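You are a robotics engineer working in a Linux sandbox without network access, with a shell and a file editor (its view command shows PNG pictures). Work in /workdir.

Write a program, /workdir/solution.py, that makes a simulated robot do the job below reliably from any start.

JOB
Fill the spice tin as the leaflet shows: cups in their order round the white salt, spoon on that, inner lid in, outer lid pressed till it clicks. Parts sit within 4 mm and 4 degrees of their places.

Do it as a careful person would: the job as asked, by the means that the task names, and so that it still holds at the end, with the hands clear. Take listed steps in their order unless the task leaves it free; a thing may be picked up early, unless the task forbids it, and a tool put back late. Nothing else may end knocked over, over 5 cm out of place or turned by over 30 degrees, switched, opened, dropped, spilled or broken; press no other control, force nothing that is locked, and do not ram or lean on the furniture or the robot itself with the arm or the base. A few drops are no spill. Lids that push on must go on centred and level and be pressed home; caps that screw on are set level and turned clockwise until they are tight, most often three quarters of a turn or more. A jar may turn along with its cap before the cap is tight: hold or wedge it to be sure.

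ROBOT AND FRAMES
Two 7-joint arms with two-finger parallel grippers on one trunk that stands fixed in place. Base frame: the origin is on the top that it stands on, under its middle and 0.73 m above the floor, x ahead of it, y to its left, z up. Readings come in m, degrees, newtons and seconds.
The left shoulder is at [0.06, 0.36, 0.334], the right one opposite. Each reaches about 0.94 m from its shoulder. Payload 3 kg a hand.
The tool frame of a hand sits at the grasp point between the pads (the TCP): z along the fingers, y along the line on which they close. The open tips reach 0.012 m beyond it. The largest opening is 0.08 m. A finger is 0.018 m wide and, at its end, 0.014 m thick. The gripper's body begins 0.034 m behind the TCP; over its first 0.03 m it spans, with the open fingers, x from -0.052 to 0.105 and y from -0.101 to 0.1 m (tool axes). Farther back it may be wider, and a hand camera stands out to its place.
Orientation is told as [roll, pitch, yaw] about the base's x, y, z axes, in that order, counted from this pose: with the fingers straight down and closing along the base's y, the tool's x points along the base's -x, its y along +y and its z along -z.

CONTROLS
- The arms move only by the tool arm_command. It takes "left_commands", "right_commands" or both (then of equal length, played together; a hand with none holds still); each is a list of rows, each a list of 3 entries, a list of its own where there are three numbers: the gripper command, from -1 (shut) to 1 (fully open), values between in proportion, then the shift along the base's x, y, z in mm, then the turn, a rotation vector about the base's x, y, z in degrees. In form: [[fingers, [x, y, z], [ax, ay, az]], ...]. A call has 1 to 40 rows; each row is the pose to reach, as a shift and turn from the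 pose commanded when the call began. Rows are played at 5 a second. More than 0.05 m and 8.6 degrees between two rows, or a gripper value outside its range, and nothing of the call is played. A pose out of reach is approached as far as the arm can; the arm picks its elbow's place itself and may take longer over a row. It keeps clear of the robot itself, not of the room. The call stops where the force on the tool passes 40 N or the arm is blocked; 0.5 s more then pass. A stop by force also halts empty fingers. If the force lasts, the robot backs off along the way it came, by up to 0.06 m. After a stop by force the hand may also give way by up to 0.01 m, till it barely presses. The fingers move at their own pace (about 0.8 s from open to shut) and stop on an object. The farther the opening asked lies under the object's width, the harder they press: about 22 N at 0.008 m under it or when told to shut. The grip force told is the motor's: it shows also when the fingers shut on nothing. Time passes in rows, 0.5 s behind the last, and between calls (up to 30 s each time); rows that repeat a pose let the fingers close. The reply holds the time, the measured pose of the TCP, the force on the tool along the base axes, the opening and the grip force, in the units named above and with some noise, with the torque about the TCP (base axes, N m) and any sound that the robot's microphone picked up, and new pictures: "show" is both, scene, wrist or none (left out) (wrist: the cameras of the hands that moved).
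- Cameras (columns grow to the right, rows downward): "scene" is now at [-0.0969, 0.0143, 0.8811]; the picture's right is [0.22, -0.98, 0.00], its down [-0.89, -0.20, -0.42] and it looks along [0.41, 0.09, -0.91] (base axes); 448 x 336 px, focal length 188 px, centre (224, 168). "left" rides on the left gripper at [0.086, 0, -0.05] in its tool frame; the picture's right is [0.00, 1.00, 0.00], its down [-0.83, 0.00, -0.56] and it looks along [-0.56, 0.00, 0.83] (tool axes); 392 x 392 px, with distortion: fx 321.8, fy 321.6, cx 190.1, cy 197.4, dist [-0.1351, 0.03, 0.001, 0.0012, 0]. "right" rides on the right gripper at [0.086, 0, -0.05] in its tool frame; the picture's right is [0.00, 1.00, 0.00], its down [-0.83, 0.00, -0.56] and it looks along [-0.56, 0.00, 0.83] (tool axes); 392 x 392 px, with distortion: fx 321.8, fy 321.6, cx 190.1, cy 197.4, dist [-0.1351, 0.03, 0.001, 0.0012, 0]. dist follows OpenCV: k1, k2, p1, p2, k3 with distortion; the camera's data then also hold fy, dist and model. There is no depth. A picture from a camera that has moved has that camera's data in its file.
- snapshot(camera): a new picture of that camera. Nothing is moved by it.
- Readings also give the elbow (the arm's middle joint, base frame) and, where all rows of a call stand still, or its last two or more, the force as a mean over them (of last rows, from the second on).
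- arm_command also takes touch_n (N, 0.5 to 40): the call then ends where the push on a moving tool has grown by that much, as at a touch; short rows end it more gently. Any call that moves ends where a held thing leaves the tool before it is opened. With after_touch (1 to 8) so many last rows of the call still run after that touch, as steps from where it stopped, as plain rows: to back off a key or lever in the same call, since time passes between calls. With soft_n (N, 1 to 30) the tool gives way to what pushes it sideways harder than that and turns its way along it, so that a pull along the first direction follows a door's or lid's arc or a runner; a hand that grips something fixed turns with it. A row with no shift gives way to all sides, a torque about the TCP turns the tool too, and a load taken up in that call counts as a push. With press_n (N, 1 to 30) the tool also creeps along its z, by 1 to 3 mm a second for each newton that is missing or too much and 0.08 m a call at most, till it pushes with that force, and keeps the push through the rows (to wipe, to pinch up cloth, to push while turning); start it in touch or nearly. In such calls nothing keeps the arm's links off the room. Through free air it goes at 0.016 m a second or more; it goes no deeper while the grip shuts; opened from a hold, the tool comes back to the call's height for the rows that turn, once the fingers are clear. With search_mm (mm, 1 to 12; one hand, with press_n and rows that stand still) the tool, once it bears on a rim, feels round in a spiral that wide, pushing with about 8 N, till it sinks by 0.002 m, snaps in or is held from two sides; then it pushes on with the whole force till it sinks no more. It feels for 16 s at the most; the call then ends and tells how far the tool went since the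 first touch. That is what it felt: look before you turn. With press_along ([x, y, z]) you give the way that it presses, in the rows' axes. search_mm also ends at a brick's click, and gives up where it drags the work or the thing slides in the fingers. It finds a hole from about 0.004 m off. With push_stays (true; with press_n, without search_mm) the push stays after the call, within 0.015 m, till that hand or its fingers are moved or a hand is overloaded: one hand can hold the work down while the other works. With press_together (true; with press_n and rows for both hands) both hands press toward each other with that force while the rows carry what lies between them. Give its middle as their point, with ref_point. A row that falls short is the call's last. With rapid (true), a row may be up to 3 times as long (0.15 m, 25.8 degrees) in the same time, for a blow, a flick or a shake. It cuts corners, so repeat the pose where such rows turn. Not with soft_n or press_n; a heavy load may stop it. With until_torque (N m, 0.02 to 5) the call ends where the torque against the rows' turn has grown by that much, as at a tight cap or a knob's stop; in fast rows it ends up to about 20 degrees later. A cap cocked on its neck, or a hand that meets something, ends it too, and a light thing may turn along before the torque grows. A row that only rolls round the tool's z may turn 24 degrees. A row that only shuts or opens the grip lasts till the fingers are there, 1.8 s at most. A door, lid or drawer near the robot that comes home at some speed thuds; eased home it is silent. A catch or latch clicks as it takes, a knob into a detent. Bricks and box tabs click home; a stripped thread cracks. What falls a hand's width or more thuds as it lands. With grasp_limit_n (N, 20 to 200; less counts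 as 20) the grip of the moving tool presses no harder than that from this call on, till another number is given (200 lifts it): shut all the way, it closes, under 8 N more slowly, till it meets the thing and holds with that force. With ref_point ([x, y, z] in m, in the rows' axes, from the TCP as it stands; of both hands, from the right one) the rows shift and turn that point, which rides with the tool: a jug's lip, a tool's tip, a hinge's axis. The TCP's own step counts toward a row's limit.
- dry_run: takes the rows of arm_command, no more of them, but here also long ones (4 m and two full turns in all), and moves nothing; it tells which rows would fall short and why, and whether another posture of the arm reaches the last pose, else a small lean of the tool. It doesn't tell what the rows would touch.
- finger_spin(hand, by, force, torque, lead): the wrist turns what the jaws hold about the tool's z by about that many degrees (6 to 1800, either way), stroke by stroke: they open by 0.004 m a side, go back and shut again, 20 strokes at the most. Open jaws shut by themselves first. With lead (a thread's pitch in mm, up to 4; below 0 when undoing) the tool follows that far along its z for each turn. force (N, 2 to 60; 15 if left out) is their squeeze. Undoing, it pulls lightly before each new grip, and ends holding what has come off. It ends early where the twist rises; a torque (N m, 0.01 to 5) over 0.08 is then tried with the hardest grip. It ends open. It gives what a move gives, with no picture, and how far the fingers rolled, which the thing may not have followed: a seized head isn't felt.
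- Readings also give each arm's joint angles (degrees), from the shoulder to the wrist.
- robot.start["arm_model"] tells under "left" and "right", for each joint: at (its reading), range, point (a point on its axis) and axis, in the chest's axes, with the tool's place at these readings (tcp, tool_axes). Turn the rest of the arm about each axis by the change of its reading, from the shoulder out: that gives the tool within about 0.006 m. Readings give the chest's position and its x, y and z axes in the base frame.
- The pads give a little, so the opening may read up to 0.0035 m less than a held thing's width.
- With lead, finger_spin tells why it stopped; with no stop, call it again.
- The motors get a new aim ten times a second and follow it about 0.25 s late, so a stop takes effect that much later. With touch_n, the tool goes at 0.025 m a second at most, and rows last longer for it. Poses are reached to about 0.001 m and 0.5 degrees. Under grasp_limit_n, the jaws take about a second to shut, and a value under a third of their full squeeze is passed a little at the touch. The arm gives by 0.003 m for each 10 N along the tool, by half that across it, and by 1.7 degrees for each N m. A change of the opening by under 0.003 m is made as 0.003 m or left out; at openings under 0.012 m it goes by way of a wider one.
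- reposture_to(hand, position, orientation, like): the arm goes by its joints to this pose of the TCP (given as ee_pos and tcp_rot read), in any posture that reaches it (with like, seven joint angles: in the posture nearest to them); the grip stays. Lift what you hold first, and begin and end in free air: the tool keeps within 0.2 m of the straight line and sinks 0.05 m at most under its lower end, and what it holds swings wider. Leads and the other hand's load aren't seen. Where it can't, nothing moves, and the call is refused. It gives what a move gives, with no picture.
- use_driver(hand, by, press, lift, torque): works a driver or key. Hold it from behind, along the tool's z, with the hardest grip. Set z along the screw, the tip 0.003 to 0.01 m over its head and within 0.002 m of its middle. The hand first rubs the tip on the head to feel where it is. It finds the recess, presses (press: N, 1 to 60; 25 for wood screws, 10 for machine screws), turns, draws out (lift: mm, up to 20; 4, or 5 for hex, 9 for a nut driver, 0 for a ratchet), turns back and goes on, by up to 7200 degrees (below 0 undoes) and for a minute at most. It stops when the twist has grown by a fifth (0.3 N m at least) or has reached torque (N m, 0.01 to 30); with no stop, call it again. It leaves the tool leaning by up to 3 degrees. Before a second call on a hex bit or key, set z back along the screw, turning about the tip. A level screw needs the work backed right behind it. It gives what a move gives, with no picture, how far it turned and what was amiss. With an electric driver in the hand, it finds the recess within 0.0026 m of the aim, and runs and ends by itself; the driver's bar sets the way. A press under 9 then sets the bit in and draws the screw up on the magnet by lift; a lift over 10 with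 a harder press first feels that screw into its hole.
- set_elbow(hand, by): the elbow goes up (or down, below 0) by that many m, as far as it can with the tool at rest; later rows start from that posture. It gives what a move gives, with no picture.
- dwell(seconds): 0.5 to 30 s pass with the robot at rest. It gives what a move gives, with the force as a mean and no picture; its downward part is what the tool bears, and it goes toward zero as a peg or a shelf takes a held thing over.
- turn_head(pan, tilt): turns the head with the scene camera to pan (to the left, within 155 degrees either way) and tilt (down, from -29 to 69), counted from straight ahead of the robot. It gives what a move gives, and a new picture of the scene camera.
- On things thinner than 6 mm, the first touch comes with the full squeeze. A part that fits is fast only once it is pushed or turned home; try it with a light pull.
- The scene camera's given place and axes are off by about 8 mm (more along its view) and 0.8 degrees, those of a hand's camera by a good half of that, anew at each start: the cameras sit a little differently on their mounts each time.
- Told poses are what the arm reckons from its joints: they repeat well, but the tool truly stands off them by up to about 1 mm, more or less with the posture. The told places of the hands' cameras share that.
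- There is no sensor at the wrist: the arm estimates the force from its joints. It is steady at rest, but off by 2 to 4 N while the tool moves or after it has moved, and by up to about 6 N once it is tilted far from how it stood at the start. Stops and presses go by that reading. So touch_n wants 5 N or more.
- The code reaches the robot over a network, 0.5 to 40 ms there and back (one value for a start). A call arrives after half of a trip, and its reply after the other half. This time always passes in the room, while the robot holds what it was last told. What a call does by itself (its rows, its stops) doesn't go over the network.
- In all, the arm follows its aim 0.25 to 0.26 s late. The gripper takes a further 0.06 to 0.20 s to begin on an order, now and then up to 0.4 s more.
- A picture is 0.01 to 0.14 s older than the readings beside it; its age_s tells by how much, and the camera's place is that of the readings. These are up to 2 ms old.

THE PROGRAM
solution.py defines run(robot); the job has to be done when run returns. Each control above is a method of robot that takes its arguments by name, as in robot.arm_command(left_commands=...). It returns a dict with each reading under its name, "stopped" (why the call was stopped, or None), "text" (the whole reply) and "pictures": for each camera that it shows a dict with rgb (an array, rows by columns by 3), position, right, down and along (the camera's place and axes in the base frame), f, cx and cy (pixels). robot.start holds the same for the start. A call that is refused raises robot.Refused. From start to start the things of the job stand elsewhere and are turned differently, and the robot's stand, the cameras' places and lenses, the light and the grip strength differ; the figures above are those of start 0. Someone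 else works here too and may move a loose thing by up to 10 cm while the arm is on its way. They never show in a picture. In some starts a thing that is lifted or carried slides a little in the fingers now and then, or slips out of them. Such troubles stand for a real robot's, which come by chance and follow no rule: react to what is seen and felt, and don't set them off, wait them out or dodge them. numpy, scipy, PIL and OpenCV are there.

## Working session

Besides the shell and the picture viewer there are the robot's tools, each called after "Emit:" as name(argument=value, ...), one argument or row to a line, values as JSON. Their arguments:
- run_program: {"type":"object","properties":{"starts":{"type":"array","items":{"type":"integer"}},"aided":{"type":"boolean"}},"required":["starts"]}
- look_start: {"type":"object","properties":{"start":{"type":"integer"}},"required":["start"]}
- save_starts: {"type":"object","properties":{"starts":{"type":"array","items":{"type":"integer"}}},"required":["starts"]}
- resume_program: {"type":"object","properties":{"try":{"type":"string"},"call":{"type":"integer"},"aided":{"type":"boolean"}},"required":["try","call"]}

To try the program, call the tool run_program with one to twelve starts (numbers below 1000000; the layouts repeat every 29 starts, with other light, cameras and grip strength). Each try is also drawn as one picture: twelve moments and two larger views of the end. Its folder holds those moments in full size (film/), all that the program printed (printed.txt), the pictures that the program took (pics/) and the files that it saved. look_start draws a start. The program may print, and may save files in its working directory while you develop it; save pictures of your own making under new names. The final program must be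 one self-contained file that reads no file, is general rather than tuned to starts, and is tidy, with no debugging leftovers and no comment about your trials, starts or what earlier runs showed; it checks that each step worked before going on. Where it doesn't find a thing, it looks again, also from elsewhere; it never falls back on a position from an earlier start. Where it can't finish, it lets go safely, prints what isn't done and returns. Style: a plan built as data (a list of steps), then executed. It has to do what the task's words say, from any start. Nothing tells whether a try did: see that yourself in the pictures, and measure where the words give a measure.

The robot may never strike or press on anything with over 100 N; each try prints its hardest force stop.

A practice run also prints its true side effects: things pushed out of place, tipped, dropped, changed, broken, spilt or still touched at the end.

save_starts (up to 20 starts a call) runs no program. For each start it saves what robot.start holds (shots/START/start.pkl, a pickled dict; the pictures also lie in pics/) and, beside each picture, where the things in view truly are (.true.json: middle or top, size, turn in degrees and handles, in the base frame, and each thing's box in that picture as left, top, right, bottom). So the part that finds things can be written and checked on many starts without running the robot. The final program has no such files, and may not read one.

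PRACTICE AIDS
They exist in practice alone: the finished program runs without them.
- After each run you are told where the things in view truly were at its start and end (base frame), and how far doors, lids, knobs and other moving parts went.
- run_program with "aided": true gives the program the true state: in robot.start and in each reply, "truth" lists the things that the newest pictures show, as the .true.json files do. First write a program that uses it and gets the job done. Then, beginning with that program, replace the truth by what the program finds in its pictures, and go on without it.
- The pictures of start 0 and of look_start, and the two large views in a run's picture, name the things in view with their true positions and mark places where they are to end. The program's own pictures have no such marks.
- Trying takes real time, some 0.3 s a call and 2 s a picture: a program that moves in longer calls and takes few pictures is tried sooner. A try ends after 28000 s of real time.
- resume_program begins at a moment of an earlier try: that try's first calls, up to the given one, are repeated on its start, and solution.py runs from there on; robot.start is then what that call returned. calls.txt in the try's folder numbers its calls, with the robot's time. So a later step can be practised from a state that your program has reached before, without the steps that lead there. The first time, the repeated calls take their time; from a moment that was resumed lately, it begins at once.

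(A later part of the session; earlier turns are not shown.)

```bash
cd /workdir && cat src/b_vision.py src/d_table.py; cat spy.py dbg.py; cat rep.py
```

```text
# ---------------------------------------------------------------- seeing

class View:
    """A picture, balanced on the board's colour, with the geometry of its camera."""

    def __init__(self, picture, arm=None):
        self.arm = arm
        self.told_pos = np.array(picture["position"], float)
        self.told_axes = np.array([picture[key] for key in ("right", "down", "along")], float).T
        self.focal = np.array([picture["f"], picture.get("fy", picture["f"])])
        self.middle = np.array([picture["cx"], picture["cy"]])
        self.dist = np.array(picture.get("dist", np.zeros(5)), float)
        rgb = cv2.GaussianBlur(picture["rgb"].astype(np.float32), (0, 0), 0.6)
        red, green, blue = np.moveaxis(rgb, -1, 0)
        self.teal = (green > 1.22 * red + 2) & (blue > 1.08 * red) & (blue < 1.35 * green)
        self.paint(rgb * (TEAL / np.median(rgb[self.teal], axis=0)) if self.teal.mean() > 0.02 else rgb)
        self.clear = np.ones(rgb.shape[:2], np.uint8)
        if arm:
            self.hide_fingers(arm)

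    def paint(self, rgb):
        slope = np.tensordot([1j, 1], np.gradient(np.log(rgb + 12), axis=(0, 1)), 1)
        doubled = (slope * slope).sum(-1)
        self.rgb, self.slopes = rgb, np.dstack([doubled.real, doubled.imag, (np.abs(slope) ** 2).sum(-1)]).astype(np.float32)

    def hide_fingers(self, arm):
        for side in (-1, 1):
            for inner, outer, low, high in ((-0.002, 0.018, 0.015, -0.014), (0.002, 0.034, -0.008, -0.036)):
                corners = [(x, side * (arm.opening / 2 + y), z)
                           for x in (-0.012, 0.012) for y in (inner, outer) for z in (low, high)]
                pixels = self.pixels(arm.pose.pos + corners @ arm.pose.axes.T)
                cv2.fillConvexPoly(self.clear, cv2.convexHull(np.clip(pixels, -500, 900).astype(np.int32)), 0)

    def into(self, tin):
        """The same view, of only what shows through the tin's opening."""
        view = copy(self)
        opening = tin.top + 0.98 * (tin.rim() - tin.top)
        view.clear = self.clear & cv2.fillConvexPoly(0 * self.clear, self.pixels(opening).round().astype(np.int32), 1)
        return view

    def wood(self):
        """The same view, with warm colours white and all others dark."""
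        view, (red, _, blue) = copy(self), np.moveaxis(self.rgb, -1, 0)
        view.paint(np.dstack([300 * np.clip((red - blue) / (red + blue + 10), 0.1, 0.3)] * 3))
        return view

    def pixels(self, points):
        """Where points show, given how the camera sits on its mount."""
        mount = self.arm.mount if self.arm else np.zeros(6)
        local = (points - self.told_pos - self.told_axes @ mount[:3]) @ (self.told_axes @ turn(mount[3:]))
        x, y = (np.clip(local[..., k] / np.maximum(local[..., 2], 1e-3), -1.6, 1.6) for k in (0, 1))
        k1, k2, p1, p2, k3 = self.dist
        r2 = x * x + y * y
        radial = 1 + r2 * (k1 + r2 * (k2 + r2 * k3))
        bent = (x * radial + 2 * p1 * x * y + p2 * (r2 + 2 * x * x), y * radial + p1 * (r2 + 2 * y * y) + 2 * p2 * x * y)
        return np.stack(bent, -1) * self.focal + self.middle - 0.5

    def read(self, pixels, image):
        """An image's values at a two-dimensional array of pixels, and which of these are in sight."""
        pixels = pixels.astype(np.float32)
        return (cv2.remap(image.astype(np.float32), pixels, None, cv2.INTER_LINEAR),
                cv2.remap(self.clear, pixels, None, cv2.INTER_NEAREST) > 0)

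    def edges(self, blur):
        """At each pixel, how clear an edge is near, as a vector at twice the angle of its normal."""
        slopes = cv2.GaussianBlur(self.slopes, (0, 0), blur)
        return slopes[..., :2] / (slopes[..., 2:] + 0.004)

    def grain(self, point):
        """The length that one pixel covers at a point."""
        return np.linalg.norm(point - self.told_pos) / self.focal[0]


def match(views, rim, shifts, slack):
    """How well the edges in the views follow a rim at each of its shifts: 1 at best."""
    total, count = np.zeros((2, len(shifts)))
    for view in views:
        middles = rim.mean(0) + shifts
        near = np.flatnonzero((np.abs(view.pixels(middles) - view.middle) < 1.15 * view.middle).all(-1))
        if len(near):
            edges = view.edges(slack / view.grain(middles[near].mean(0)))
            for part in np.array_split(near, len(near) // 4000 + 1):
                pixels = view.pixels(shifts[part, None] + rim)
                edge, seen = view.read(pixels, edges)
                along = (np.roll(pixels, 1, 1) - np.roll(pixels, -1, 1)) @ [1, 1j]
                total[part] -= ((edge @ [1, 1j] * along.conj() / (along + 1e-9)).real * seen).sum(1)
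                count[part] += seen.sum(1)
    return total / np.maximum(count, 0.7 * len(rim))


def search(views, guesses, shifts, slack=0.0012):
    """Tries guesses of a thing's pose, level ones by preference, at each shift of a grid.

    Returns the local bests as (score, thing), the best first.
    """
    scores = np.array([match(views, guess.rim()[::3], shifts.reshape(-1, 3), slack) - 0.15 * np.hypot(*guess.axis[:2])
                       for guess in guesses]).reshape(-1, *shifts.shape[:2])
    best = scores.max(0)
    tops = np.argwhere((best == maximum_filter(best, 9)) & (best > 0.1))
    found = [(best[i, j], guesses[scores[:, i, j].argmax()].shifted(shifts[i, j])) for i, j in tops]
    return sorted(found, key=lambda entry: -entry[0])


def trace(view, thing, band):
    """Follows the outermost clear edge in a band round a thing's rim.

    Returns a function that tells by how many pixels that edge misses the rim of the thing in another pose.
    """
    pixels = view.pixels(thing.rim())
    along = np.roll(pixels, -1, 0) - np.roll(pixels, 1, 0)
    normals = along[:, ::-1] * [-1, 1] / (np.linalg.norm(along, axis=1, keepdims=True) + 1e-9)
    reach = int(4 * max(band / view.grain(thing.top), 1.5)) + 4
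    offsets = np.arange(reach, -reach - 1, -1) / 4
    colours, seen = view.read(pixels[:, None] + offsets[:, None] * normals[:, None], view.rgb)
    slope = 4 * np.linalg.norm(gaussian_filter1d(colours, 1.5, axis=1, order=1, mode="nearest"), axis=-1)
    inner = slope[:, 1:-1]
    crest = (inner > slope[:, :-2]) & (inner >= slope[:, 2:]) & (inner > np.maximum(4, 0.3 * slope.max(1, keepdims=True)))
    kept = seen.all(1) & crest.any(1)
    edge = (pixels + offsets[1 + crest.argmax(1), None] * normals)[kept]
    return lambda other: ((edge - view.pixels(other.rim()[kept])) * normals[kept]).sum(1)


def fit(views, thing, freedom, bands=(0.003, 0.002, 0.0012, 0.001)):
    """Fits a thing's rim to the edges by the motions that it is free to make, and counts the rim points on them."""
    for band in bands:
        traces = [trace(view, thing, band) for view in views]

        def misses(v):
            moved = thing.moved(v[1:] @ freedom)
            return np.concatenate([miss(moved) - v[0] for miss in traces] + [3 * v[:1], 0.1 * v[1:]])

        best = least_squares(misses, np.zeros(1 + len(freedom)), loss="cauchy", f_scale=0.6)
        thing = thing.moved(best.x[1:] @ freedom)
    return thing, (np.abs(best.fun[:-len(best.x)]) < 0.9).sum() / len(thing.shape.rim)


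def refine(views, guesses, possible=lambda thing: True):
    """The thing as it shows near the best of some guesses, or None."""
    shifts = grid(0, 0.012, 0.012, 0.001)
    found = [(score, near) for guess in guesses for score, near in search(views, [guess], shifts, 0.0008)[:1]
             if score > 0.35 and possible(near)]
    if not found:
        return None
    near = max(found, key=lambda entry: entry[0])[1]
    thing, share = fit(views, near, near.freedom())
    return thing if share > 0.3 else None


def calibrate(arm, views, tin):
    """Solves for the camera's seat on its mount from views of the tin's rim. Returns the tin, or None."""
    traces = []
    for view in views:
        guesses = [tin.shifted(rise * UP) for rise in np.arange(-0.018, 0.019, 0.003)]
        for _, guess in search([view], guesses, grid(0, 0.024, 0.024, 0.002), 0.0015)[:1]:
            seen, share = fit([view], guess, FLOAT)
            if share > 0.45:
                traces.append(trace(view, seen, 0.0015))
    if len(traces) < 4:
        return None

    def misses(v):
        arm.mount = v[:6] * [0.001, 0.001, 0.001, 1, 1, 1]
        return np.concatenate([miss(tin.moved(v[6:8] @ SLIDE)) - v[8] for miss in traces] + [v[:3] / 4, v[3:6] / 0.3, 3 * v[8:]])

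    before = arm.mount
    best = least_squares(misses, least_squares(misses, np.zeros(9)).x, loss="cauchy", f_scale=0.8)
    if np.median(np.abs(misses(best.x))) < 1.2:
        return tin.moved(best.x[6:8] @ SLIDE)
    arm.mount = before
    return None


def spice_misses(views, cup, names):
    """How unlike each of these spices the inside of a cup looks."""
    points = cup.top + np.multiply.outer([0.2, 0.4, 0.6], cup.rim()[::4] - cup.top)
    samples = np.vstack([rgb[seen] for rgb, seen in (view.read(view.pixels(points), view.rgb) for view in views)])
    rgb = np.median(samples, axis=0) if len(samples) else TEAL
    tint, brightness = (rgb[:2] + 3) / (rgb.sum() + 9), max(rgb.sum() / TEAL.sum(), 0.25)
    colours = np.array([SPICE_COLOURS[name] for name in names])
    return np.hypot(np.linalg.norm(tint - colours[:, :2], axis=1), 0.05 * np.log(brightness / colours[:, 2]))


# ---------------------------------------------------------------- the table

class Table:
    """Where the things are, as far as that is known."""

    def __init__(self):
        self.board, self.tin = Thing("board", BOARD), Thing("tin", TIN)
        self.cups = [Thing(name, CUP) for name in CUP_BEARINGS]
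        self.salt = self.cups[0]
        self.spoon, self.rest = Thing("spoon", SPOON), Thing("spoon rest", REST)
        self.inner_lid, self.outer_lid = Thing("inner lid", INNER_LID), Thing("outer lid", OUTER_LID)
        self.parts = self.cups + [self.spoon, self.inner_lid, self.outer_lid]
        self.corrections = Counter()

    def place_of(self, part):
        place = self.tin.top + (part.shape.seat - TIN.height) * UP
        slot = CUP_BEARINGS.get(part.name)
        return place if slot is None else place + CUP_CIRCLE * heading(slot)

    def in_tin(self, part):
        return part.top is not None and self.tin.top is not None and gap(part.top, self.tin.top) < 0.075

    def by_wall(self, part):
        """Whether a part is a cup in the tin's ring, where the wall hides much of it."""
        return part.shape is CUP and self.in_tin(part) and gap(part.top, self.tin.top) > 0.025

    def in_place(self, part):
        if not self.in_tin(part):
            return False
        miss = part.top - self.place_of(part)
        turned = abs(wrap(part.yaw - SPOON_BEARING)) if part.shape is SPOON else 0
        share = TOLERANCE_SHARES[min(self.corrections[part], len(TOLERANCE_SHARES) - 1)]
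        off = max(np.hypot(*miss[:2]), abs(miss[2]))
        return off < share * TOLERANCE and turned < share * TURN_TOLERANCE and not part.leans()

    def blocked(self, part):
        """Whether another cup stands in a cup's place."""
        return part.shape is CUP and any(gap(cup.top, self.place_of(part)) < 0.053
                                         for cup in self.cups if cup is not part and self.in_tin(cup))

    def move_tin(self, seen):
        """Takes over a new sighting of the tin; what is in it goes along."""
        for part in filter(self.in_tin, self.parts):
            part.top = part.top + seen.top - self.tin.top
        self.tin.adopt(seen)

    def things(self, but=None):
        """The things that may be in the way of handling a part."""
        things = self.parts + [self.tin]
        if but is None or but.shape is not SPOON or but.top[2] < BOARD_TOP + SPOON.height + REST.height / 2:
            things.append(self.rest)
        return [thing for thing in things if thing.top is not None and (but is None or thing.name != but.name)]

    def room(self, poses, tips, part=None):
        """The least distance to anything but the part from the hand, with these further points, at these poses."""
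        points = np.vstack([pose.pos + np.vstack([HAND_POINTS, tips]) @ pose.axes.T for pose in poses])
        lowest = min((pose.pos + HAND_POINTS @ pose.axes.T)[:, 2].min() for pose in poses)
        x, y, z = (points - at_height(self.board.top, 0)).T
        leaflet = np.maximum((z - LEAFLET_SLOPE * (x - BOARD_HALF[0])) / np.hypot(1, LEAFLET_SLOPE),
                             np.abs(y) - LEAFLET_HALF_WIDTH)
        return min([leaflet.min(), 0.008 + lowest - BOARD_TOP] + [thing.distance(points).min() for thing in self.things(part)])

    def inset(self, points):
        """How far each point lies inside the board's edge."""
        return (BOARD_HALF - np.abs((points - self.board.top) @ self.board.frame())[..., :2]).min(-1)

    def floored(self, points):
        """Points brought to the height of what a small thing would stand on there."""
        in_tin = np.linalg.norm((points - self.tin.top)[..., :2], axis=-1) < 0.075
        floors = BOARD_TOP * (self.inset(points) > -0.009) + (CUP.seat - CUP.height) * in_tin
        return points * [1, 1, 0] + floors[..., None] * UP

    def stances(self, part):
        """The ways in which a part may stand about where it is: on the board, on the table or over the edge."""
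        borne = self.inset(part.top + part.span() * spokes(48)) > -0.005
        ways = part.stances(BOARD_TOP) + part.stances(0) * (not borne.all())
        if 0 < borne.mean() < 1:
            slope = np.degrees(np.arctan2(BOARD_TOP, part.span() * (1 + max(0, np.cos(np.pi * borne.mean())))))
            axis = turn(lean_towards(bearing(-spokes(48)[borne].mean(0)), slope)) @ UP
            ways.append(Thing(part.name, part.shape, part.rise(axis) * UP, axis))
        return [way.shifted(at_height(part.top, 0)) for way in ways]

    def can_stand(self, part):
        """Whether a part neither sinks into the board nor floats beside it."""
        inset, heights = self.inset(part.foot()), part.foot()[:, 2]
        sinks = ((inset > 0.005) & (heights < BOARD_TOP - 0.003)).any()
        return not sinks and (heights.min() < 0.002 or (inset > -0.005).mean() >= 0.5)

    def spots(self, step):
        """A grid over the board and the table round it, up to the leaflet."""
        return grid(at_height(self.board.top, 0) - [0.04, 0, 0], BOARD_HALF[0] + 0.05, BOARD_HALF[1] + 0.11, step)

    # Finding the things in pictures

    def find_board(self, views):
        """Finds the board where a rectangle of its size covers the most teal; tells whether there is such a place."""
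        points = grid(np.array([0.35, 0, BOARD_TOP]), 0.4, 0.75, 0.005)
        teal = np.zeros(points.shape[:2])
        for view in views:
            teal = np.maximum(teal, np.multiply(*view.read(view.pixels(points), view.teal)))
        cover = cv2.blur(teal, tuple(int(side) + 1 for side in BOARD_HALF[::-1] / 0.0025), borderType=cv2.BORDER_CONSTANT)
        if cover.max() < 0.3:
            return False
        guess = Thing("board", BOARD, points[cover > 0.997 * cover.max()].mean(0))
        self.board.adopt(fit(views, guess, SPIN, (0.015, 0.008, 0.004))[0])
        return True

    def find_tin(self, views):
        """The tin's rough place. Under its outer lid it shows as that."""
        guesses = self.tin.stances(BOARD_TOP) + self.outer_lid.stances(BOARD_TOP + OUTER_LID.seat - OUTER_LID.height)
        for score, seen in search(views, guesses, self.spots(0.003), 0.002)[:1]:
            if score > 0.5:
                return Thing("tin", TIN, at_height(seen.top, BOARD_TOP + TIN.height))
        raise Trouble("the tin was not found")

    def find_lid(self, lid, views):
        """Looks for a lid that lies flat or over the board's edge, then for one that leans on something."""
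        seat = BOARD_TOP + lid.shape.seat - lid.shape.height
        flat = lid.stances(BOARD_TOP) + lid.stances(0, (0, 6)) + lid.stances(seat)
        leaning = [guess for floor in (BOARD_TOP, BOARD_TOP + CUP.seat, self.tin.top[2])
                   for guess in lid.stances(floor, (0, 8, 16, 25, 35))]
        rival = self.outer_lid.top if lid is self.inner_lid else None
        for guesses in (flat, leaning):
            for score, guess in search(views, guesses, self.spots(0.003), 0.0015):
                mistaken = (gap(guess.top, self.tin.top) < 0.05 and guess.top[2] < self.place_of(lid)[2] - 0.003
                            or rival is not None and gap(guess.top, rival) < 0.03)
                seen = self.sight(views, guess) if score > 0.5 and not mistaken else None
                if seen:
                    return seen
        return None

    def find_cups(self, views, inside):
        """Finds the missing cups round the tin and in it, and tells them apart by their spices."""
        guesses, found = self.salt.stances(0, (0, 22)), []
        for pictures, spots in ((views, self.spots(0.0025)), (inside, grid(self.tin.top, 0.065, 0.065, 0.002))):
            found += [(score, cup, pictures) for score, cup in search(pictures, guesses, self.floored(spots))
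                      if score > 0.45 and (gap(cup.top, self.tin.top) < 0.1) == (pictures is inside)]
        missing = [cup for cup in self.cups if cup.top is None]
        known, seen, costs = [cup for cup in self.cups if cup not in missing], [], []
        for score, cup, pictures in sorted(found, key=lambda entry: -entry[0]):
            misses = spice_misses(pictures, cup, [other.name for other in missing])
            if misses.min() < 0.06 and all(gap(cup.top, other.top) > 0.045 for other in known + seen):
                seen.append(self.sight(pictures, cup) or cup)
                costs.append(misses + 0.15 * (1 - score))
        not_found = np.full((len(missing), len(missing)), 0.13)
        for cup, pick in zip(missing, linear_sum_assignment(np.vstack([*costs, not_found]).T)[1]):
            cup.adopt(seen[pick] if pick < len(seen) else None)

    def find_spoon(self, views, inside):
        """Looks for round bowls, and among them for the one with a handle: first by its colour, then by any edges."""
        guesses = [Thing("spoon", SPOON, -BOWL_OFFSET * heading(yaw), UP, yaw) for yaw in range(0, 360, 8)]
        places = []
        for pictures, spots, floors in ((views, self.spots(0.002), (0, REST.height)),
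                                        (inside, grid(self.tin.top, 0.08, 0.08, 0.001), (0.02, CUP.height))):
            ways = [way for floor in floors for way in Thing("bowl", BOWL).stances(floor)]
            bowls = [bowl.top for _, bowl in search(pictures, ways, self.floored(spots))[:60]]
            places += [(pictures, np.array([bowls]))] if bowls else []
        for tint in (View.wood, copy):
            found = [(score, guess, pictures) for pictures, bowls in places
                     for score, guess in search(list(map(tint, pictures)), guesses, bowls)[:1] if score > 0.55]
            if found:
                _, guess, pictures = max(found, key=lambda entry: entry[0])
                return self.sight(pictures, guess)
        return None

    def recognise(self, views, inside):
        """Looks for the parts that are missing. Inside: the views that look into the tin."""
        for lid in (self.outer_lid, self.inner_lid):
            if lid.top is None:
                lid.adopt(self.find_lid(lid, views))
        if any(cup.top is None for cup in self.cups):
            self.find_cups(views, inside)
        if self.spoon.top is None:
            self.spoon.adopt(self.find_spoon(views, inside))
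            if self.rest.top is None and self.spoon.top is not None and not self.in_tin(self.spoon):
                self.rest.adopt(self.spoon.shifted(-SPOON.height * UP))

    def sight(self, views, part):
        """The part as the views show it near where it should be, or None."""
        if self.in_tin(part) and part.top[2] < self.tin.top[2]:
            views = [view.into(self.tin) for view in views]
        if part.shape is SPOON:
            guesses = [part.moved(turned * SPIN[2]) for turned in range(-12, 13, 4)]
            return refine([view.wood() for view in views], guesses) or refine(views, guesses)
        if self.in_tin(part):
            return refine(views, [Thing(part.name, MOUTH, part.top, part.axis) if part.shape is CUP else part])
        if tilt(part.axis) > 7.5 and self.inset(part.top) > 0.01 or part.foot()[:, 2].min() > 0.02:
            return refine(views, self.stances(part) + [part])
        return refine(views, self.stances(part), self.can_stand)

    def tin_stands(self, view):
        """Whether the tin and the cups in it show where they should."""
        shifts = grid(0, 0.012, 0.012, 0.001).reshape(-1, 3)
        marks = [self.tin] + [cup for cup in self.cups if self.in_place(cup)]
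        scores = sum(match([view], mark.rim()[::3], shifts, 0.0008) for mark in marks)
        return scores.max() > 0.15 and np.linalg.norm(shifts[scores.argmax()]) < 0.0055


class Spy:
    def __init__(s,r): s.r=r;s.start=r.start;s.Refused=r.Refused;s.n=0;s.f=open('spy.txt','w')
    def __getattr__(s,k):
        def g(**a):
            o=getattr(s.r,k)(**a);s.n+=1
            std=('time','left_','right_','chest','head pan','right joints','left joints','stops so far')
            hands=[h for h in('left','right') if h+'_commands' in a or a.get('camera')==h]
            h=hands[0] if hands else 'left'
            s.f.write(f"{s.n} {k} {h} { {x:y for x,y in a.items() if 'commands' not in x} } t={o.get('time')} {o.get(h+'_ee_pos')} {o.get(h+'_tcp_rot')} o={o.get(h+'_opening')} F={o.get(h+'_force')} E={o.get(h+'_elbow')} J={o.get(h+'_joint angles')} "+' | '.join(l for l in o['text'].split('\n') if not l.startswith(std))[:400]+'\n');s.f.flush()
            return o
        return g


# ---- practice only
import pickle, sys, time
D=[];ROB=[]
def note(*a): open('log.txt','a').write(f"{ROB[0].n} "+' '.join(str(x) for x in a)+'\n')
def fmt(t): return 'None' if t is None or t.top is None else f"{(1000*t.top).round(1).tolist()} t{tilt(t.axis):.0f}@{bearing(t.axis):.0f}"+(f" yaw {t.yaw:.1f}" if t.shape is SPOON else '')
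_look=Arm.look
def look(a):
    r=a.robot.snapshot(camera=a.name);f=sys._getframe(1)
    tag=f.f_code.co_name+'/'+f.f_back.f_code.co_name
    D.append(dict(tag=tag,hand=a.name,pic=r['pictures'][a.name],pos=a.pose.pos,yaw=a.pose.yaw,lean=a.pose.lean,opening=a.opening,n=a.robot.n,mount=a.mount.copy(),
                  known={t.name:(t.top,t.axis,t.yaw) for t in JOB[0].table.parts+[JOB[0].table.tin,JOB[0].table.board]}))
    return View(r['pictures'][a.name],a)
Arm.look=look
JOB=[]
def wrapm(cls,name,before=None,after=None):
    f=getattr(cls,name)
    def g(s,*a,**k):
        if before: before(s,*a,**k)
        r=f(s,*a,**k)
        if after: after(s,r,*a,**k)
        return r
    setattr(cls,name,g)
def show(s,r,*a):
    for t in [s.table.board,s.table.tin]+s.table.parts: note('   ',t.name,fmt(t))
wrapm(Job,'__init__',after=lambda s,r,*a:JOB.append(s))
wrapm(Job,'survey',before=lambda s,st:note('SURVEY'),after=show)
wrapm(Job,'inspect',after=lambda s,r,a,parts:note('  inspect',*[f"{p.name[:4]}{(1000*(p.top-s.table.place_of(p)))[:2].round(1)}"+(f'{p.yaw:.1f}' if p.shape is SPOON else '')+('' if s.done(p) else ' NOT DONE') for p in parts]))
wrapm(Job,'measure_tin',after=lambda s,r,a,t:note('  tin',a.name,fmt(s.table.tin),(a.mount*[1000,1000,1000,1,1,1]).round(1)))
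wrapm(Job,'take',before=lambda s,p,m:note('TAKE',p.name,m.arm.name,'yaw',round(m.yaw),'lean',m.lean,'size',m.grip.size))
wrapm(Job,'set_down',after=lambda s,r,a,g:note('  down',round(1000*r,1),'o',a.opening))
wrapm(Table,'sight',after=lambda s,r,v,p:len(v)==1 and sys._getframe(2).f_code.co_name in('confirm','put_in') and note('  sight',p.name,fmt(r),'' if r is None else (1000*(r.top-p.top)).round(1)))
_ti=Trouble.__init__
def ti(s,*a): _ti(s,*a);note('TROUBLE',*a)
Trouble.__init__=ti
run0=run
def run(robot):
    if 'arm_model' not in robot.start: robot.start.update({k:v for k,v in pickle.load(open('/workdir/shots/0/start.pkl','rb')).items() if k in('arm_model',)})
    ROB.append(Spy(robot));t=time.process_time()
    try: run0(ROB[0])
    finally: pickle.dump(dict(D=D),open('data2.pkl','wb'));note('cpu',round(time.process_time()-t))
import sys,re,glob
for d in sorted(glob.glob(f'runs/{sys.argv[1]}_start*'),key=lambda s:int(s.split('start')[1])):
    L=open(d+'/log.txt').read().split('\n')
    sp=[l.split('inspect')[1].strip() for l in L if 'inspect spoo' in l]
    nd=[l.split()[0]+':'+','.join(re.findall(r'(\w+)\[[^\]]*\] NOT DONE',l)) for l in L if 'NOT DONE' in l and 'spoo' not in l]
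    dn=[l.split()[0]+':'+l.split()[2] for l in L if '  down ' in l and abs(float(l.split()[2]))>2.5]
    tr=[l[:70] for l in L if 'TROUBLE' in l]
    fs=[l.split()[0] for l in open(d+'/spy.txt') if 'passed its limit' in l]
    print(d.split('start')[1],sp,nd or '',dn or '',tr or '','FORCE'+str(fs) if fs else '')
```

```bash
cd /workdir && python3 rep.py 044; ls runs/044_start74 runs/044_start74/pics | head -100; cat runs/044_start74/printed.txt; grep -n -i spoon runs/044_start74/log.txt | head -60
```

```text
63 ['spoo[0.3 0.1]90.4']    
65 ['spoo[0.2 0.7]88.8']   ['51 TROUBLE the salt is not where it was'] 
67 ['spoo[1.9 1.7]88.1'] ['193:salt', '238:salt']   
68 ['spoo[0.6 4.5]89.3 NOT DONE', 'spoo[-0.9  1.9]88.4']    
69 ['spoo[1.1 1. ]89.9']    
71 ['spoo[-1.   1.2]89.3']   ['75 TROUBLE the tin has moved'] 
72 ['spoo[-1.3 -0.1]88.8']    
73 ['spoo[-0.7  1.6]90.2']   ['79 TROUBLE the tin has moved', '143 TROUBLE the tin has moved', '398 TROUBLE the cumin is not where it was'] 
74 ['spoo[-0.9  5.1]87.0 NOT DONE', 'spoo[-0.7 -0.2]78.6 NOT DONE']   ['77 TROUBLE the hand did not get to the turmeric', '127 TROUBLE the hand did not get to the turmeric', '512 TROUBLE the hand did not get to the spoon', '597 TROUBLE the hand did not get to the spoon', '682 TROUBLE the hand did not get to the spoon', '767 TROUBLE the hand did not get to the spoon', '852 TROUBLE the hand did not get to the spoon', '937 TROUBLE the hand did not get to the spoon', '1022 TROUBLE the hand did not get to the spoon'] 
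75 ['spoo[0.2 1.2]90.0'] ['107:turm', '326:salt']  ['261 TROUBLE the salt is not where it was'] 
76 ['spoo[0.1 0.7]89.7']  ['105:13.8'] ['184 TROUBLE the rock salt is not where it was'] 
77 ['spoo[1.3 6.3]90.3 NOT DONE', 'spoo[0.3 0.6]89.5']  ['351:11.6', '354:11.6', '357:11.5', '360:11.5', '363:11.5', '366:11.3', '369:11.4', '372:11.4', '375:11.3', '378:11.3', '381:11.2', '384:11.2', '387:11.3'] ['387 TROUBLE the inner lid does not go down into its place'] 
runs/044_start74:
calls.txt
data2.pkl
film
film.png
log.txt
pics
printed.txt
solution.py
spy.txt

runs/044_start74/pics:
000_left.json
000_left.png
000_right.json
000_right.png
000_scene.json
000_scene.png
004_scene.json
004_scene.png
009_left.json
009_left.png
012_left.json
012_left.png
015_left.json
015_left.png
019_left.json
019_left.png
022_left.json
022_left.png
026_left.json
026_left.png
033_left.json
033_left.png
037_left.json
037_left.png
040_left.json
040_left.png
043_left.json
043_left.png
047_left.json
047_left.png
050_left.json
050_left.png
054_left.json
054_left.png
059_left.json
059_left.png
062_left.json
062_left.png
070_left.json
070_left.png
082_left.json
082_left.png
089_left.json
089_left.png
091_left.json
091_left.png
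098_left.json
098_left.png
1000_left.json
1000_left.png
1003_left.json
1003_left.png
1006_left.json
1006_left.png
1009_left.json
1009_left.png
1012_left.json
1012_left.png
1016_left.json
1016_left.png
1019_left.json
1019_left.png
1022_left.json
1022_left.png
1025_left.json
1025_left.png
1028_left.json
1028_left.png
102_left.json
102_left.png
1031_left.json
1031_left.png
1034_left.json
1034_left.png
1039_left.json
1039_left.png
1041_left.json
1041_left.png
105_left.json
105_left.png
108_left.json
108_left.png
112_left.json
112_left.png
115_left.json
115_left.png
121_left.json
121_left.png
Trouble: the hand did not get to the turmeric
Trouble: the hand did not get to the turmeric
Trouble: the hand did not get to the spoon
Trouble: the hand did not get to the spoon
Trouble: the hand did not get to the spoon
Trouble: the hand did not get to the spoon
Trouble: the hand did not get to the spoon
Trouble: the hand did not get to the spoon
Trouble: the hand did not get to the spoon
Not done: spoon, inner lid, outer lid
12:46     spoon [242.6, 188.7, 22.0] t0@0 yaw 88.8
35:119     spoon [242.7, 188.8, 22.0] t0@0 yaw 88.8
53:168     spoon [242.4, 187.7, 30.0] t0@0 yaw 87.7
103:404 TAKE spoon left yaw -2 lean 20 size (0.038, 0.047)
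104:406   sight spoon [242.3, 187.2, 30.0] t0@0 yaw 87.4 [-0.1 -0.5  0. ]
105:408   sight spoon [241.9, 186.7, 30.0] t0@0 yaw 88.0 [-0.4 -0.4  0. ]
107:420   sight spoon [326.3, 103.6, 22.0] t0@0 yaw 90.8 [-0.6  1.1  0. ]
108:422 TAKE spoon left yaw -89 lean 0 size (0.004, 0.0095)
109:424   sight spoon [328.5, 105.0, 22.0] t0@0 yaw 91.7 [2.2 1.4 0. ]
110:426   sight spoon [328.3, 104.5, 22.0] t0@0 yaw 92.4 [-0.2 -0.4  0. ]
113:444 TAKE spoon left yaw -93 lean 0 size (0.004, 0.0095)
114:446   sight spoon [331.6, -135.1, 46.0] t0@0 yaw 87.2 [-0.3 -1.3  0. ]
115:448   sight spoon [331.5, -133.0, 46.0] t0@0 yaw 87.1 [-0.1  2.1  0. ]
118:470 TAKE spoon left yaw -101 lean 0 size (0.004, 0.0095)
119:472   sight spoon [331.9, -138.6, 46.0] t0@0 yaw 78.8 [-0.3  0.4  0. ]
120:474   sight spoon [331.9, -138.5, 46.0] t0@0 yaw 79.3 [-0.   0.1  0. ]
121:512 TROUBLE the hand did not get to the spoon
133:553     spoon [327.7, -143.6, 46.0] t0@0 yaw 84.8
136:555 TAKE spoon left yaw -95 lean 0 size (0.004, 0.0095)
137:557   sight spoon [326.9, -142.6, 46.0] t0@0 yaw 84.9 [-0.8  1.   0. ]
138:559   sight spoon [327.2, -142.0, 46.0] t0@0 yaw 84.3 [0.3 0.5 0. ]
139:597 TROUBLE the hand did not get to the spoon
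151:638     spoon [327.2, -142.9, 46.0] t0@0 yaw 86.0
154:640 TAKE spoon left yaw -94 lean 0 size (0.004, 0.0095)
155:642   sight spoon [327.0, -143.2, 46.0] t0@0 yaw 85.9 [-0.2 -0.3  0. ]
156:644   sight spoon [326.6, -142.2, 46.0] t0@0 yaw 85.5 [-0.3  1.   0. ]
157:682 TROUBLE the hand did not get to the spoon
169:723     spoon [326.5, -142.9, 46.0] t0@0 yaw 87.1
172:725 TAKE spoon left yaw -93 lean 0 size (0.004, 0.0095)
173:727   sight spoon [327.3, -142.7, 46.0] t0@0 yaw 87.1 [0.8 0.1 0. ]
174:729   sight spoon [327.2, -141.8, 46.0] t0@0 yaw 87.2 [-0.1  0.9  0. ]
175:767 TROUBLE the hand did not get to the spoon
187:808     spoon [325.4, -141.4, 46.0] t0@0 yaw 88.0
190:810 TAKE spoon left yaw -92 lean 0 size (0.004, 0.0095)
191:812   sight spoon [325.1, -140.7, 46.0] t0@0 yaw 88.0 [-0.3  0.7  0. ]
192:814   sight spoon [325.0, -140.2, 46.0] t0@0 yaw 88.2 [-0.1  0.4  0. ]
193:852 TROUBLE the hand did not get to the spoon
205:893     spoon [324.9, -142.5, 46.0] t0@0 yaw 84.3
208:895 TAKE spoon left yaw -96 lean 0 size (0.004, 0.0095)
209:897   sight spoon [324.8, -142.8, 46.0] t0@0 yaw 84.3 [-0.1 -0.3  0. ]
210:899   sight spoon [324.7, -142.4, 46.0] t0@0 yaw 83.8 [-0.1  0.4  0. ]
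211:937 TROUBLE the hand did not get to the spoon
223:978     spoon [325.4, -142.9, 46.0] t0@0 yaw 84.4
226:980 TAKE spoon left yaw -96 lean 0 size (0.004, 0.0095)
227:982   sight spoon [325.4, -142.9, 46.0] t0@0 yaw 83.7 [ 0. -0.  0.]
228:984   sight spoon [325.4, -142.4, 46.0] t0@0 yaw 83.6 [-0.   0.6  0. ]
229:1022 TROUBLE the hand did not get to the spoon
```

```bash
cd /workdir && sed -n 98,122p runs/044_start74/log.txt; cat sp.sh d2.py; ./sp.sh 044_start74 420 480; for s in 68 77; do echo; grep -n -i "spoo\|down" runs/044_start$s/log.txt | tail -22; done
```

```text
380   tin left [332.9, -138.9, 82.0] t0@0 [ 0.  -5.6  1.6 -0.1  0.2 -0.1]
384   sight fennel [191.8, 52.2, 50.0] t0@0 [-0.6  0.5  0. ]
386   sight fennel [191.1, 53.2, 50.0] t0@0 [-0.7  1.   0. ]
395   down 0.0 o 0.0195
402   inspect salt[ 0.5 -0.6] turm[-0.7 -0.1] nige[-0.7  1.4] chil[-2.1  1.7] fenn[1.7 0.8] rock[-0.2 -0.3] cumi[-0.   0.4]
404 TAKE spoon left yaw -2 lean 20 size (0.038, 0.047)
406   sight spoon [242.3, 187.2, 30.0] t0@0 yaw 87.4 [-0.1 -0.5  0. ]
408   sight spoon [241.9, 186.7, 30.0] t0@0 yaw 88.0 [-0.4 -0.4  0. ]
415   down -0.0 o 0.0426
420   sight spoon [326.3, 103.6, 22.0] t0@0 yaw 90.8 [-0.6  1.1  0. ]
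422 TAKE spoon left yaw -89 lean 0 size (0.004, 0.0095)
424   sight spoon [328.5, 105.0, 22.0] t0@0 yaw 91.7 [2.2 1.4 0. ]
426   sight spoon [328.3, 104.5, 22.0] t0@0 yaw 92.4 [-0.2 -0.4  0. ]
435   down -1.4 o 0.007
442   inspect spoo[-0.9  5.1]87.0 NOT DONE
444 TAKE spoon left yaw -93 lean 0 size (0.004, 0.0095)
446   sight spoon [331.6, -135.1, 46.0] t0@0 yaw 87.2 [-0.3 -1.3  0. ]
448   sight spoon [331.5, -133.0, 46.0] t0@0 yaw 87.1 [-0.1  2.1  0. ]
461   down -0.2 o 0.007
468   inspect spoo[-0.7 -0.2]78.6 NOT DONE
470 TAKE spoon left yaw -101 lean 0 size (0.004, 0.0095)
472   sight spoon [331.9, -138.6, 46.0] t0@0 yaw 78.8 [-0.3  0.4  0. ]
474   sight spoon [331.9, -138.5, 46.0] t0@0 yaw 79.3 [-0.   0.1  0. ]
512 TROUBLE the hand did not get to the spoon
513 SURVEY
#!/bin/bash
sed -n "$2,$3p" runs/$1/spy.txt | grep -v -E 'snapshot' | sed 's/ E=.*\] J=[^]]*\]//; s/arm_command //; s/; the commanded pose is now the measured one//; s/t=None None None o=None F=None E=None J=None//' | cut -c1-${4:-230}
from dev import *
def load2(r):
    D=pickle.load(open(r+'/data2.pkl','rb'))['D'];return {d['n']:d for d in D}
def view(d):
    a=FA();a.pose=Pose(d['pos'],d['yaw'],d['lean']);a.opening=d['opening'];a.mount=d['mount'];return View(d['pic'],a)
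def table(d):
    tb=Table()
    for t in tb.parts+[tb.tin,tb.board]: t.top,t.axis,t.yaw=d['known'][t.name]
    return tb
if __name__=='__main__':
    import sys
    ims=[];tags=[]
    for a in sys.argv[2:]:
        r,ns=a.split(':');D=load2('runs/'+r)
        for n in ns.split(','):
            d=D[int(n)];v=view(d);tb=table(d);ims.append(draw(v,[t for t in tb.parts+[tb.tin] if t.top is not None],k=float(sys.argv[1])));tags.append(f"{r}:{n} {d['tag']}")
    sheet(ims,int(np.ceil(1500/ims[0].shape[1]-.5)),'/tmp/o.png',tags=tags)
421 left {} t=713.7 [0.3261, 0.1038, 0.2001] [0.0, 0.4, -43.8] o=0.0556 F=[-0.3, 0.3, 1.1] 
422 dry_run left {}  every row is in reach
423 left {} t=716.9 [0.3266, 0.0978, 0.1109] [-0.1, 0.0, -89.1] o=0.0246 F=[-0.3, 1.4, 1.5] 
425 left {'touch_n': 6} t=719.5 [0.3287, 0.0988, 0.0652] [-0.1, 0.1, -88.5] o=0.0246 F=[-0.6, -1.0, 1.9] 
427 left {'touch_n': 6} t=724.3 [0.3288, 0.0988, 0.0257] [-0.1, 0.0, -87.5] o=0.0246 F=[-0.5, 0.0, 3.4] 
428 left {} t=726.0 [0.3288, 0.0988, 0.0257] [-0.1, 0.0, -87.5] o=0.007 F=[-0.4, -0.1, 3.3] 
429 left {} t=726.7 [0.3288, 0.0988, 0.0257] [-0.1, 0.0, -87.5] o=0.007 F=[-0.6, -0.1, 3.4] 
430 left {} t=728.0 [0.3285, 0.0986, 0.0863] [-0.1, 0.0, -87.5] o=0.007 F=[-1.2, 0.1, -1.1] 
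431 left {} t=731.5 [0.3332, -0.1437, 0.112] [-0.1, 0.2, -90.1] o=0.007 F=[-1.1, 0.6, 1.3] 
433 left {} t=732.3 [0.3332, -0.1436, 0.1117] [-0.1, 0.2, -90.1] o=0.007 F=[-0.5, 1.1, 1.7] 
434 left {'touch_n': 6} t=738.6 [0.3329, -0.1433, 0.0543] [-0.1, 0.2, -90.1] o=0.007 F=[0.7, 0.8, 1.5] 
435 left {'touch_n': 6} t=741.5 [0.333, -0.1439, 0.0483] [-0.1, 0.2, -90.1] o=0.007 F=[-0.7, 1.4, 1.8] stopped in row 11 (left hand): the force on the tool changed by as much as was asked; the commanded pose now lies on the row's 
436 left {} t=743.0 [0.333, -0.1439, 0.0484] [-0.1, 0.2, -90.1] o=0.012 F=[-0.8, 0.3, 1.7] 
437 left {} t=743.7 [0.333, -0.1439, 0.0484] [-0.1, 0.2, -90.1] o=0.012 F=[-0.8, 0.2, 1.7] 
438 left {} t=745.0 [0.3329, -0.1438, 0.0605] [-0.1, 0.2, -90.1] o=0.012 F=[-0.2, -0.6, 2.8] 
439 left {} t=746.2 [0.333, -0.1433, 0.1337] [-0.1, 0.2, -90.1] o=0.012 F=[-1.2, -0.1, -0.1] 
440 dry_run left {}  every row is in reach
441 left {} t=749.5 [0.3497, -0.1689, 0.192] [-0.1, 34.0, -60.9] o=0.0799 F=[-0.5, 2.2, 1.7] 
443 left {} t=752.0 [0.3315, -0.1327, 0.2001] [-0.1, -0.2, -61.0] o=0.0799 F=[0.5, 1.4, 1.4] 
444 dry_run left {}  every row is in reach
445 left {} t=754.9 [0.332, -0.1398, 0.135] [-0.1, 0.0, -92.8] o=0.0111 F=[-1.4, -0.2, 1.3] 
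447 left {'touch_n': 6} t=757.5 [0.3315, -0.1409, 0.0897] [-0.2, 0.0, -92.7] o=0.0111 F=[0.2, 1.0, 0.3] 
449 left {'touch_n': 6} t=762.0 [0.3312, -0.1393, 0.0585] [-0.1, 0.1, -92.8] o=0.0111 F=[-1.4, -0.1, 3.0] stopped in row 19 (left hand): the force on the tool changed by as much as was asked; the commanded pose now lies on the row
450 left {'touch_n': 6} t=763.2 [0.3312, -0.1393, 0.0584] [-0.1, 0.1, -92.8] o=0.0111 F=[0.3, 0.3, 4.3] stopped in row 4 (left hand): the force on the tool changed by as much as was asked; the commanded pose now lies on the row's 
451 left {} t=764.1 [0.332, -0.1399, 0.0618] [-0.1, 0.0, -92.7] o=0.0111 F=[-0.4, 0.7, 1.6] 
452 left {'touch_n': 6} t=765.7 [0.3322, -0.14, 0.0579] [-0.1, 0.1, -92.7] o=0.0111 F=[-0.6, 0.3, 1.7] stopped in row 5 (left hand): the force on the tool changed by as much as was asked; the commanded pose now lies on the row's l
453 left {'touch_n': 6} t=767.0 [0.3327, -0.1392, 0.0506] [0.1, -0.4, -93.1] o=0.0111 F=[-0.4, 0.8, 2.0] 
454 left {} t=768.5 [0.3326, -0.1392, 0.0505] [0.1, -0.4, -93.1] o=0.007 F=[-0.4, 0.8, 2.1] 
455 left {} t=769.2 [0.3326, -0.1392, 0.0505] [0.1, -0.4, -93.1] o=0.007 F=[-0.4, 0.8, 2.1] 
456 left {} t=770.5 [0.3313, -0.1386, 0.11] [0.1, -0.4, -93.0] o=0.007 F=[-0.9, 0.3, 1.0] 
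457 left {} t=771.6 [0.3334, -0.1445, 0.1122] [0.1, -0.4, -90.2] o=0.007 F=[-1.5, 0.9, 1.6] 
459 left {} t=772.4 [0.3334, -0.1444, 0.1123] [0.1, -0.4, -90.3] o=0.007 F=[-1.5, 0.9, 1.5] 
460 left {'touch_n': 6} t=778.7 [0.3337, -0.1446, 0.0555] [0.1, -0.4, -90.3] o=0.007 F=[-1.8, 0.7, -0.4] 
461 left {'touch_n': 6} t=781.1 [0.3338, -0.1447, 0.0503] [0.1, -0.4, -90.3] o=0.007 F=[-1.7, -0.4, 0.7] stopped in row 10 (left hand): the force on the tool changed by as much as was asked; the commanded pose now lies on the row'
462 left {} t=787.2 [0.3334, -0.1443, 0.0502] [0.1, -0.4, -90.3] o=0.0118 F=[-1.0, -0.7, 1.2] 
463 left {} t=787.9 [0.3334, -0.1443, 0.0502] [0.1, -0.4, -90.3] o=0.0118 F=[-1.1, -0.8, 1.1] 
464 left {} t=789.2 [0.3332, -0.1438, 0.0628] [0.1, -0.4, -90.2] o=0.0118 F=[-0.8, -0.2, -0.2] 
465 left {} t=790.5 [0.3332, -0.1435, 0.1354] [0.2, -0.7, -90.3] o=0.012 F=[-2.0, 1.6, 1.9] 
466 dry_run left {}  every row is in reach
467 left {} t=793.8 [0.3494, -0.1686, 0.192] [0.2, 33.5, -61.2] o=0.0799 F=[-0.8, 0.8, 1.0] 
469 left {} t=796.4 [0.3316, -0.1379, 0.2002] [-0.1, -0.3, -61.3] o=0.0799 F=[-1.2, 1.4, 0.9] 
470 dry_run left {}  every row is in reach
471 left {} t=799.7 [0.3305, -0.1447, 0.1347] [-0.1, -0.1, -101.4] o=0.0113 F=[0.4, 1.6, 2.7] 
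473 left {'touch_n': 6} t=802.3 [0.33, -0.1442, 0.0901] [-0.1, -0.2, -101.3] o=0.0113 F=[-1.1, 1.4, 2.4] 
475 left {'touch_n': 6} t=806.1 [0.3305, -0.1445, 0.0662] [-0.1, -0.2, -100.8] o=0.0113 F=[-0.7, 3.2, 4.9] stopped in row 16 (left hand): the force on the tool changed by as much as was asked; the commanded pose now lies on the ro
476 left {'touch_n': 6} t=807.2 [0.3304, -0.1448, 0.0661] [-0.1, -0.2, -100.8] o=0.0113 F=[-0.9, 2.9, 4.4] stopped in row 3 (left hand): the force on the tool changed by as much as was asked; the commanded pose now lies on the row
477 left {} t=808.1 [0.3316, -0.1444, 0.0696] [-0.1, -0.2, -100.8] o=0.0113 F=[-1.5, 1.9, -0.9] 
478 left {'touch_n': 6} t=809.6 [0.3318, -0.1454, 0.0661] [-0.1, -0.2, -100.8] o=0.0113 F=[-2.8, 2.4, 1.3] stopped in row 5 (left hand): the force on the tool changed by as much as was asked; the commanded pose now lies on the row
479 left {'touch_n': 6} t=810.8 [0.3319, -0.1452, 0.0661] [-0.1, -0.2, -100.8] o=0.0113 F=[-2.3, 1.7, 1.8] stopped in row 3 (left hand): the force on the tool changed by as much as was asked; the commanded pose now lies on the row
480 left {} t=811.8 [0.3308, -0.1434, 0.0694] [0.5, 0.3, -100.8] o=0.0113 F=[-1.5, 0.0, 0.1] 

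38:150   down -0.2 o 0.0191
43:170   down 1.2 o 0.0525
48:190   down -0.2 o 0.0192
53:210   down 1.2 o 0.0524
58:231   down -0.1 o 0.0192
60:240 TAKE spoon left yaw 0 lean 20 size (0.038, 0.047)
61:242   sight spoon [250.6, 205.6, 30.0] t0@0 yaw 89.3 [-1.8 -0.7  0. ]
62:244   sight spoon [250.4, 205.1, 30.0] t0@0 yaw 88.3 [-0.3 -0.5  0. ]
63:251   down -0.5 o 0.0428
64:256   sight spoon [323.4, 119.6, 22.0] t0@0 yaw 93.7 [0.6 1.  0. ]
65:258 TAKE spoon left yaw -86 lean 0 size (0.004, 0.0095)
66:260   sight spoon [323.9, 120.6, 22.0] t0@0 yaw 94.4 [0.5 1.  0. ]
67:262   sight spoon [323.7, 120.0, 22.0] t0@0 yaw 94.8 [-0.2 -0.6  0. ]
68:271   down -0.0 o 0.007
69:278   inspect spoo[0.6 4.5]89.3 NOT DONE
70:280 TAKE spoon left yaw -91 lean 0 size (0.004, 0.0095)
71:282   sight spoon [310.9, -102.6, 46.0] t0@0 yaw 90.1 [-0.3 -1.1  0. ]
72:284   sight spoon [310.7, -102.8, 46.0] t0@0 yaw 90.2 [-0.2 -0.2  0. ]
73:293   down 0.1 o 0.007
74:300   inspect spoo[-0.9  1.9]88.4
79:336   down 0.2 o 0.0211
84:355   down 0.4 o 0.0315

75:302 TAKE spoon left yaw -90 lean 0 size (0.004, 0.0095)
76:304   sight spoon [441.2, -2.1, 46.0] t0@0 yaw 90.9 [-0.3 -0.6  0. ]
77:306   sight spoon [440.8, -1.5, 46.0] t0@0 yaw 90.2 [-0.4  0.6  0. ]
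78:330   down 0.2 o 0.0072
79:337   inspect spoo[0.3 0.6]89.5
83:351   down 11.6 o 0.0207
84:354   down 11.6 o 0.0207
85:357   down 11.5 o 0.0207
86:360   down 11.5 o 0.0207
87:363   down 11.5 o 0.0207
88:366   down 11.3 o 0.0207
89:369   down 11.4 o 0.0207
90:372   down 11.4 o 0.0207
91:375   down 11.3 o 0.0207
92:378   down 11.3 o 0.0207
93:381   down 11.2 o 0.0207
94:384   down 11.2 o 0.0207
95:387   down 11.3 o 0.0207
96:387 TROUBLE the inner lid does not go down into its place
108:434     spoon [440.7, -8.2, 46.0] t0@0 yaw 89.5
114:448   down -0.2 o 0.0213
120:489   down 0.3 o 0.0315
```

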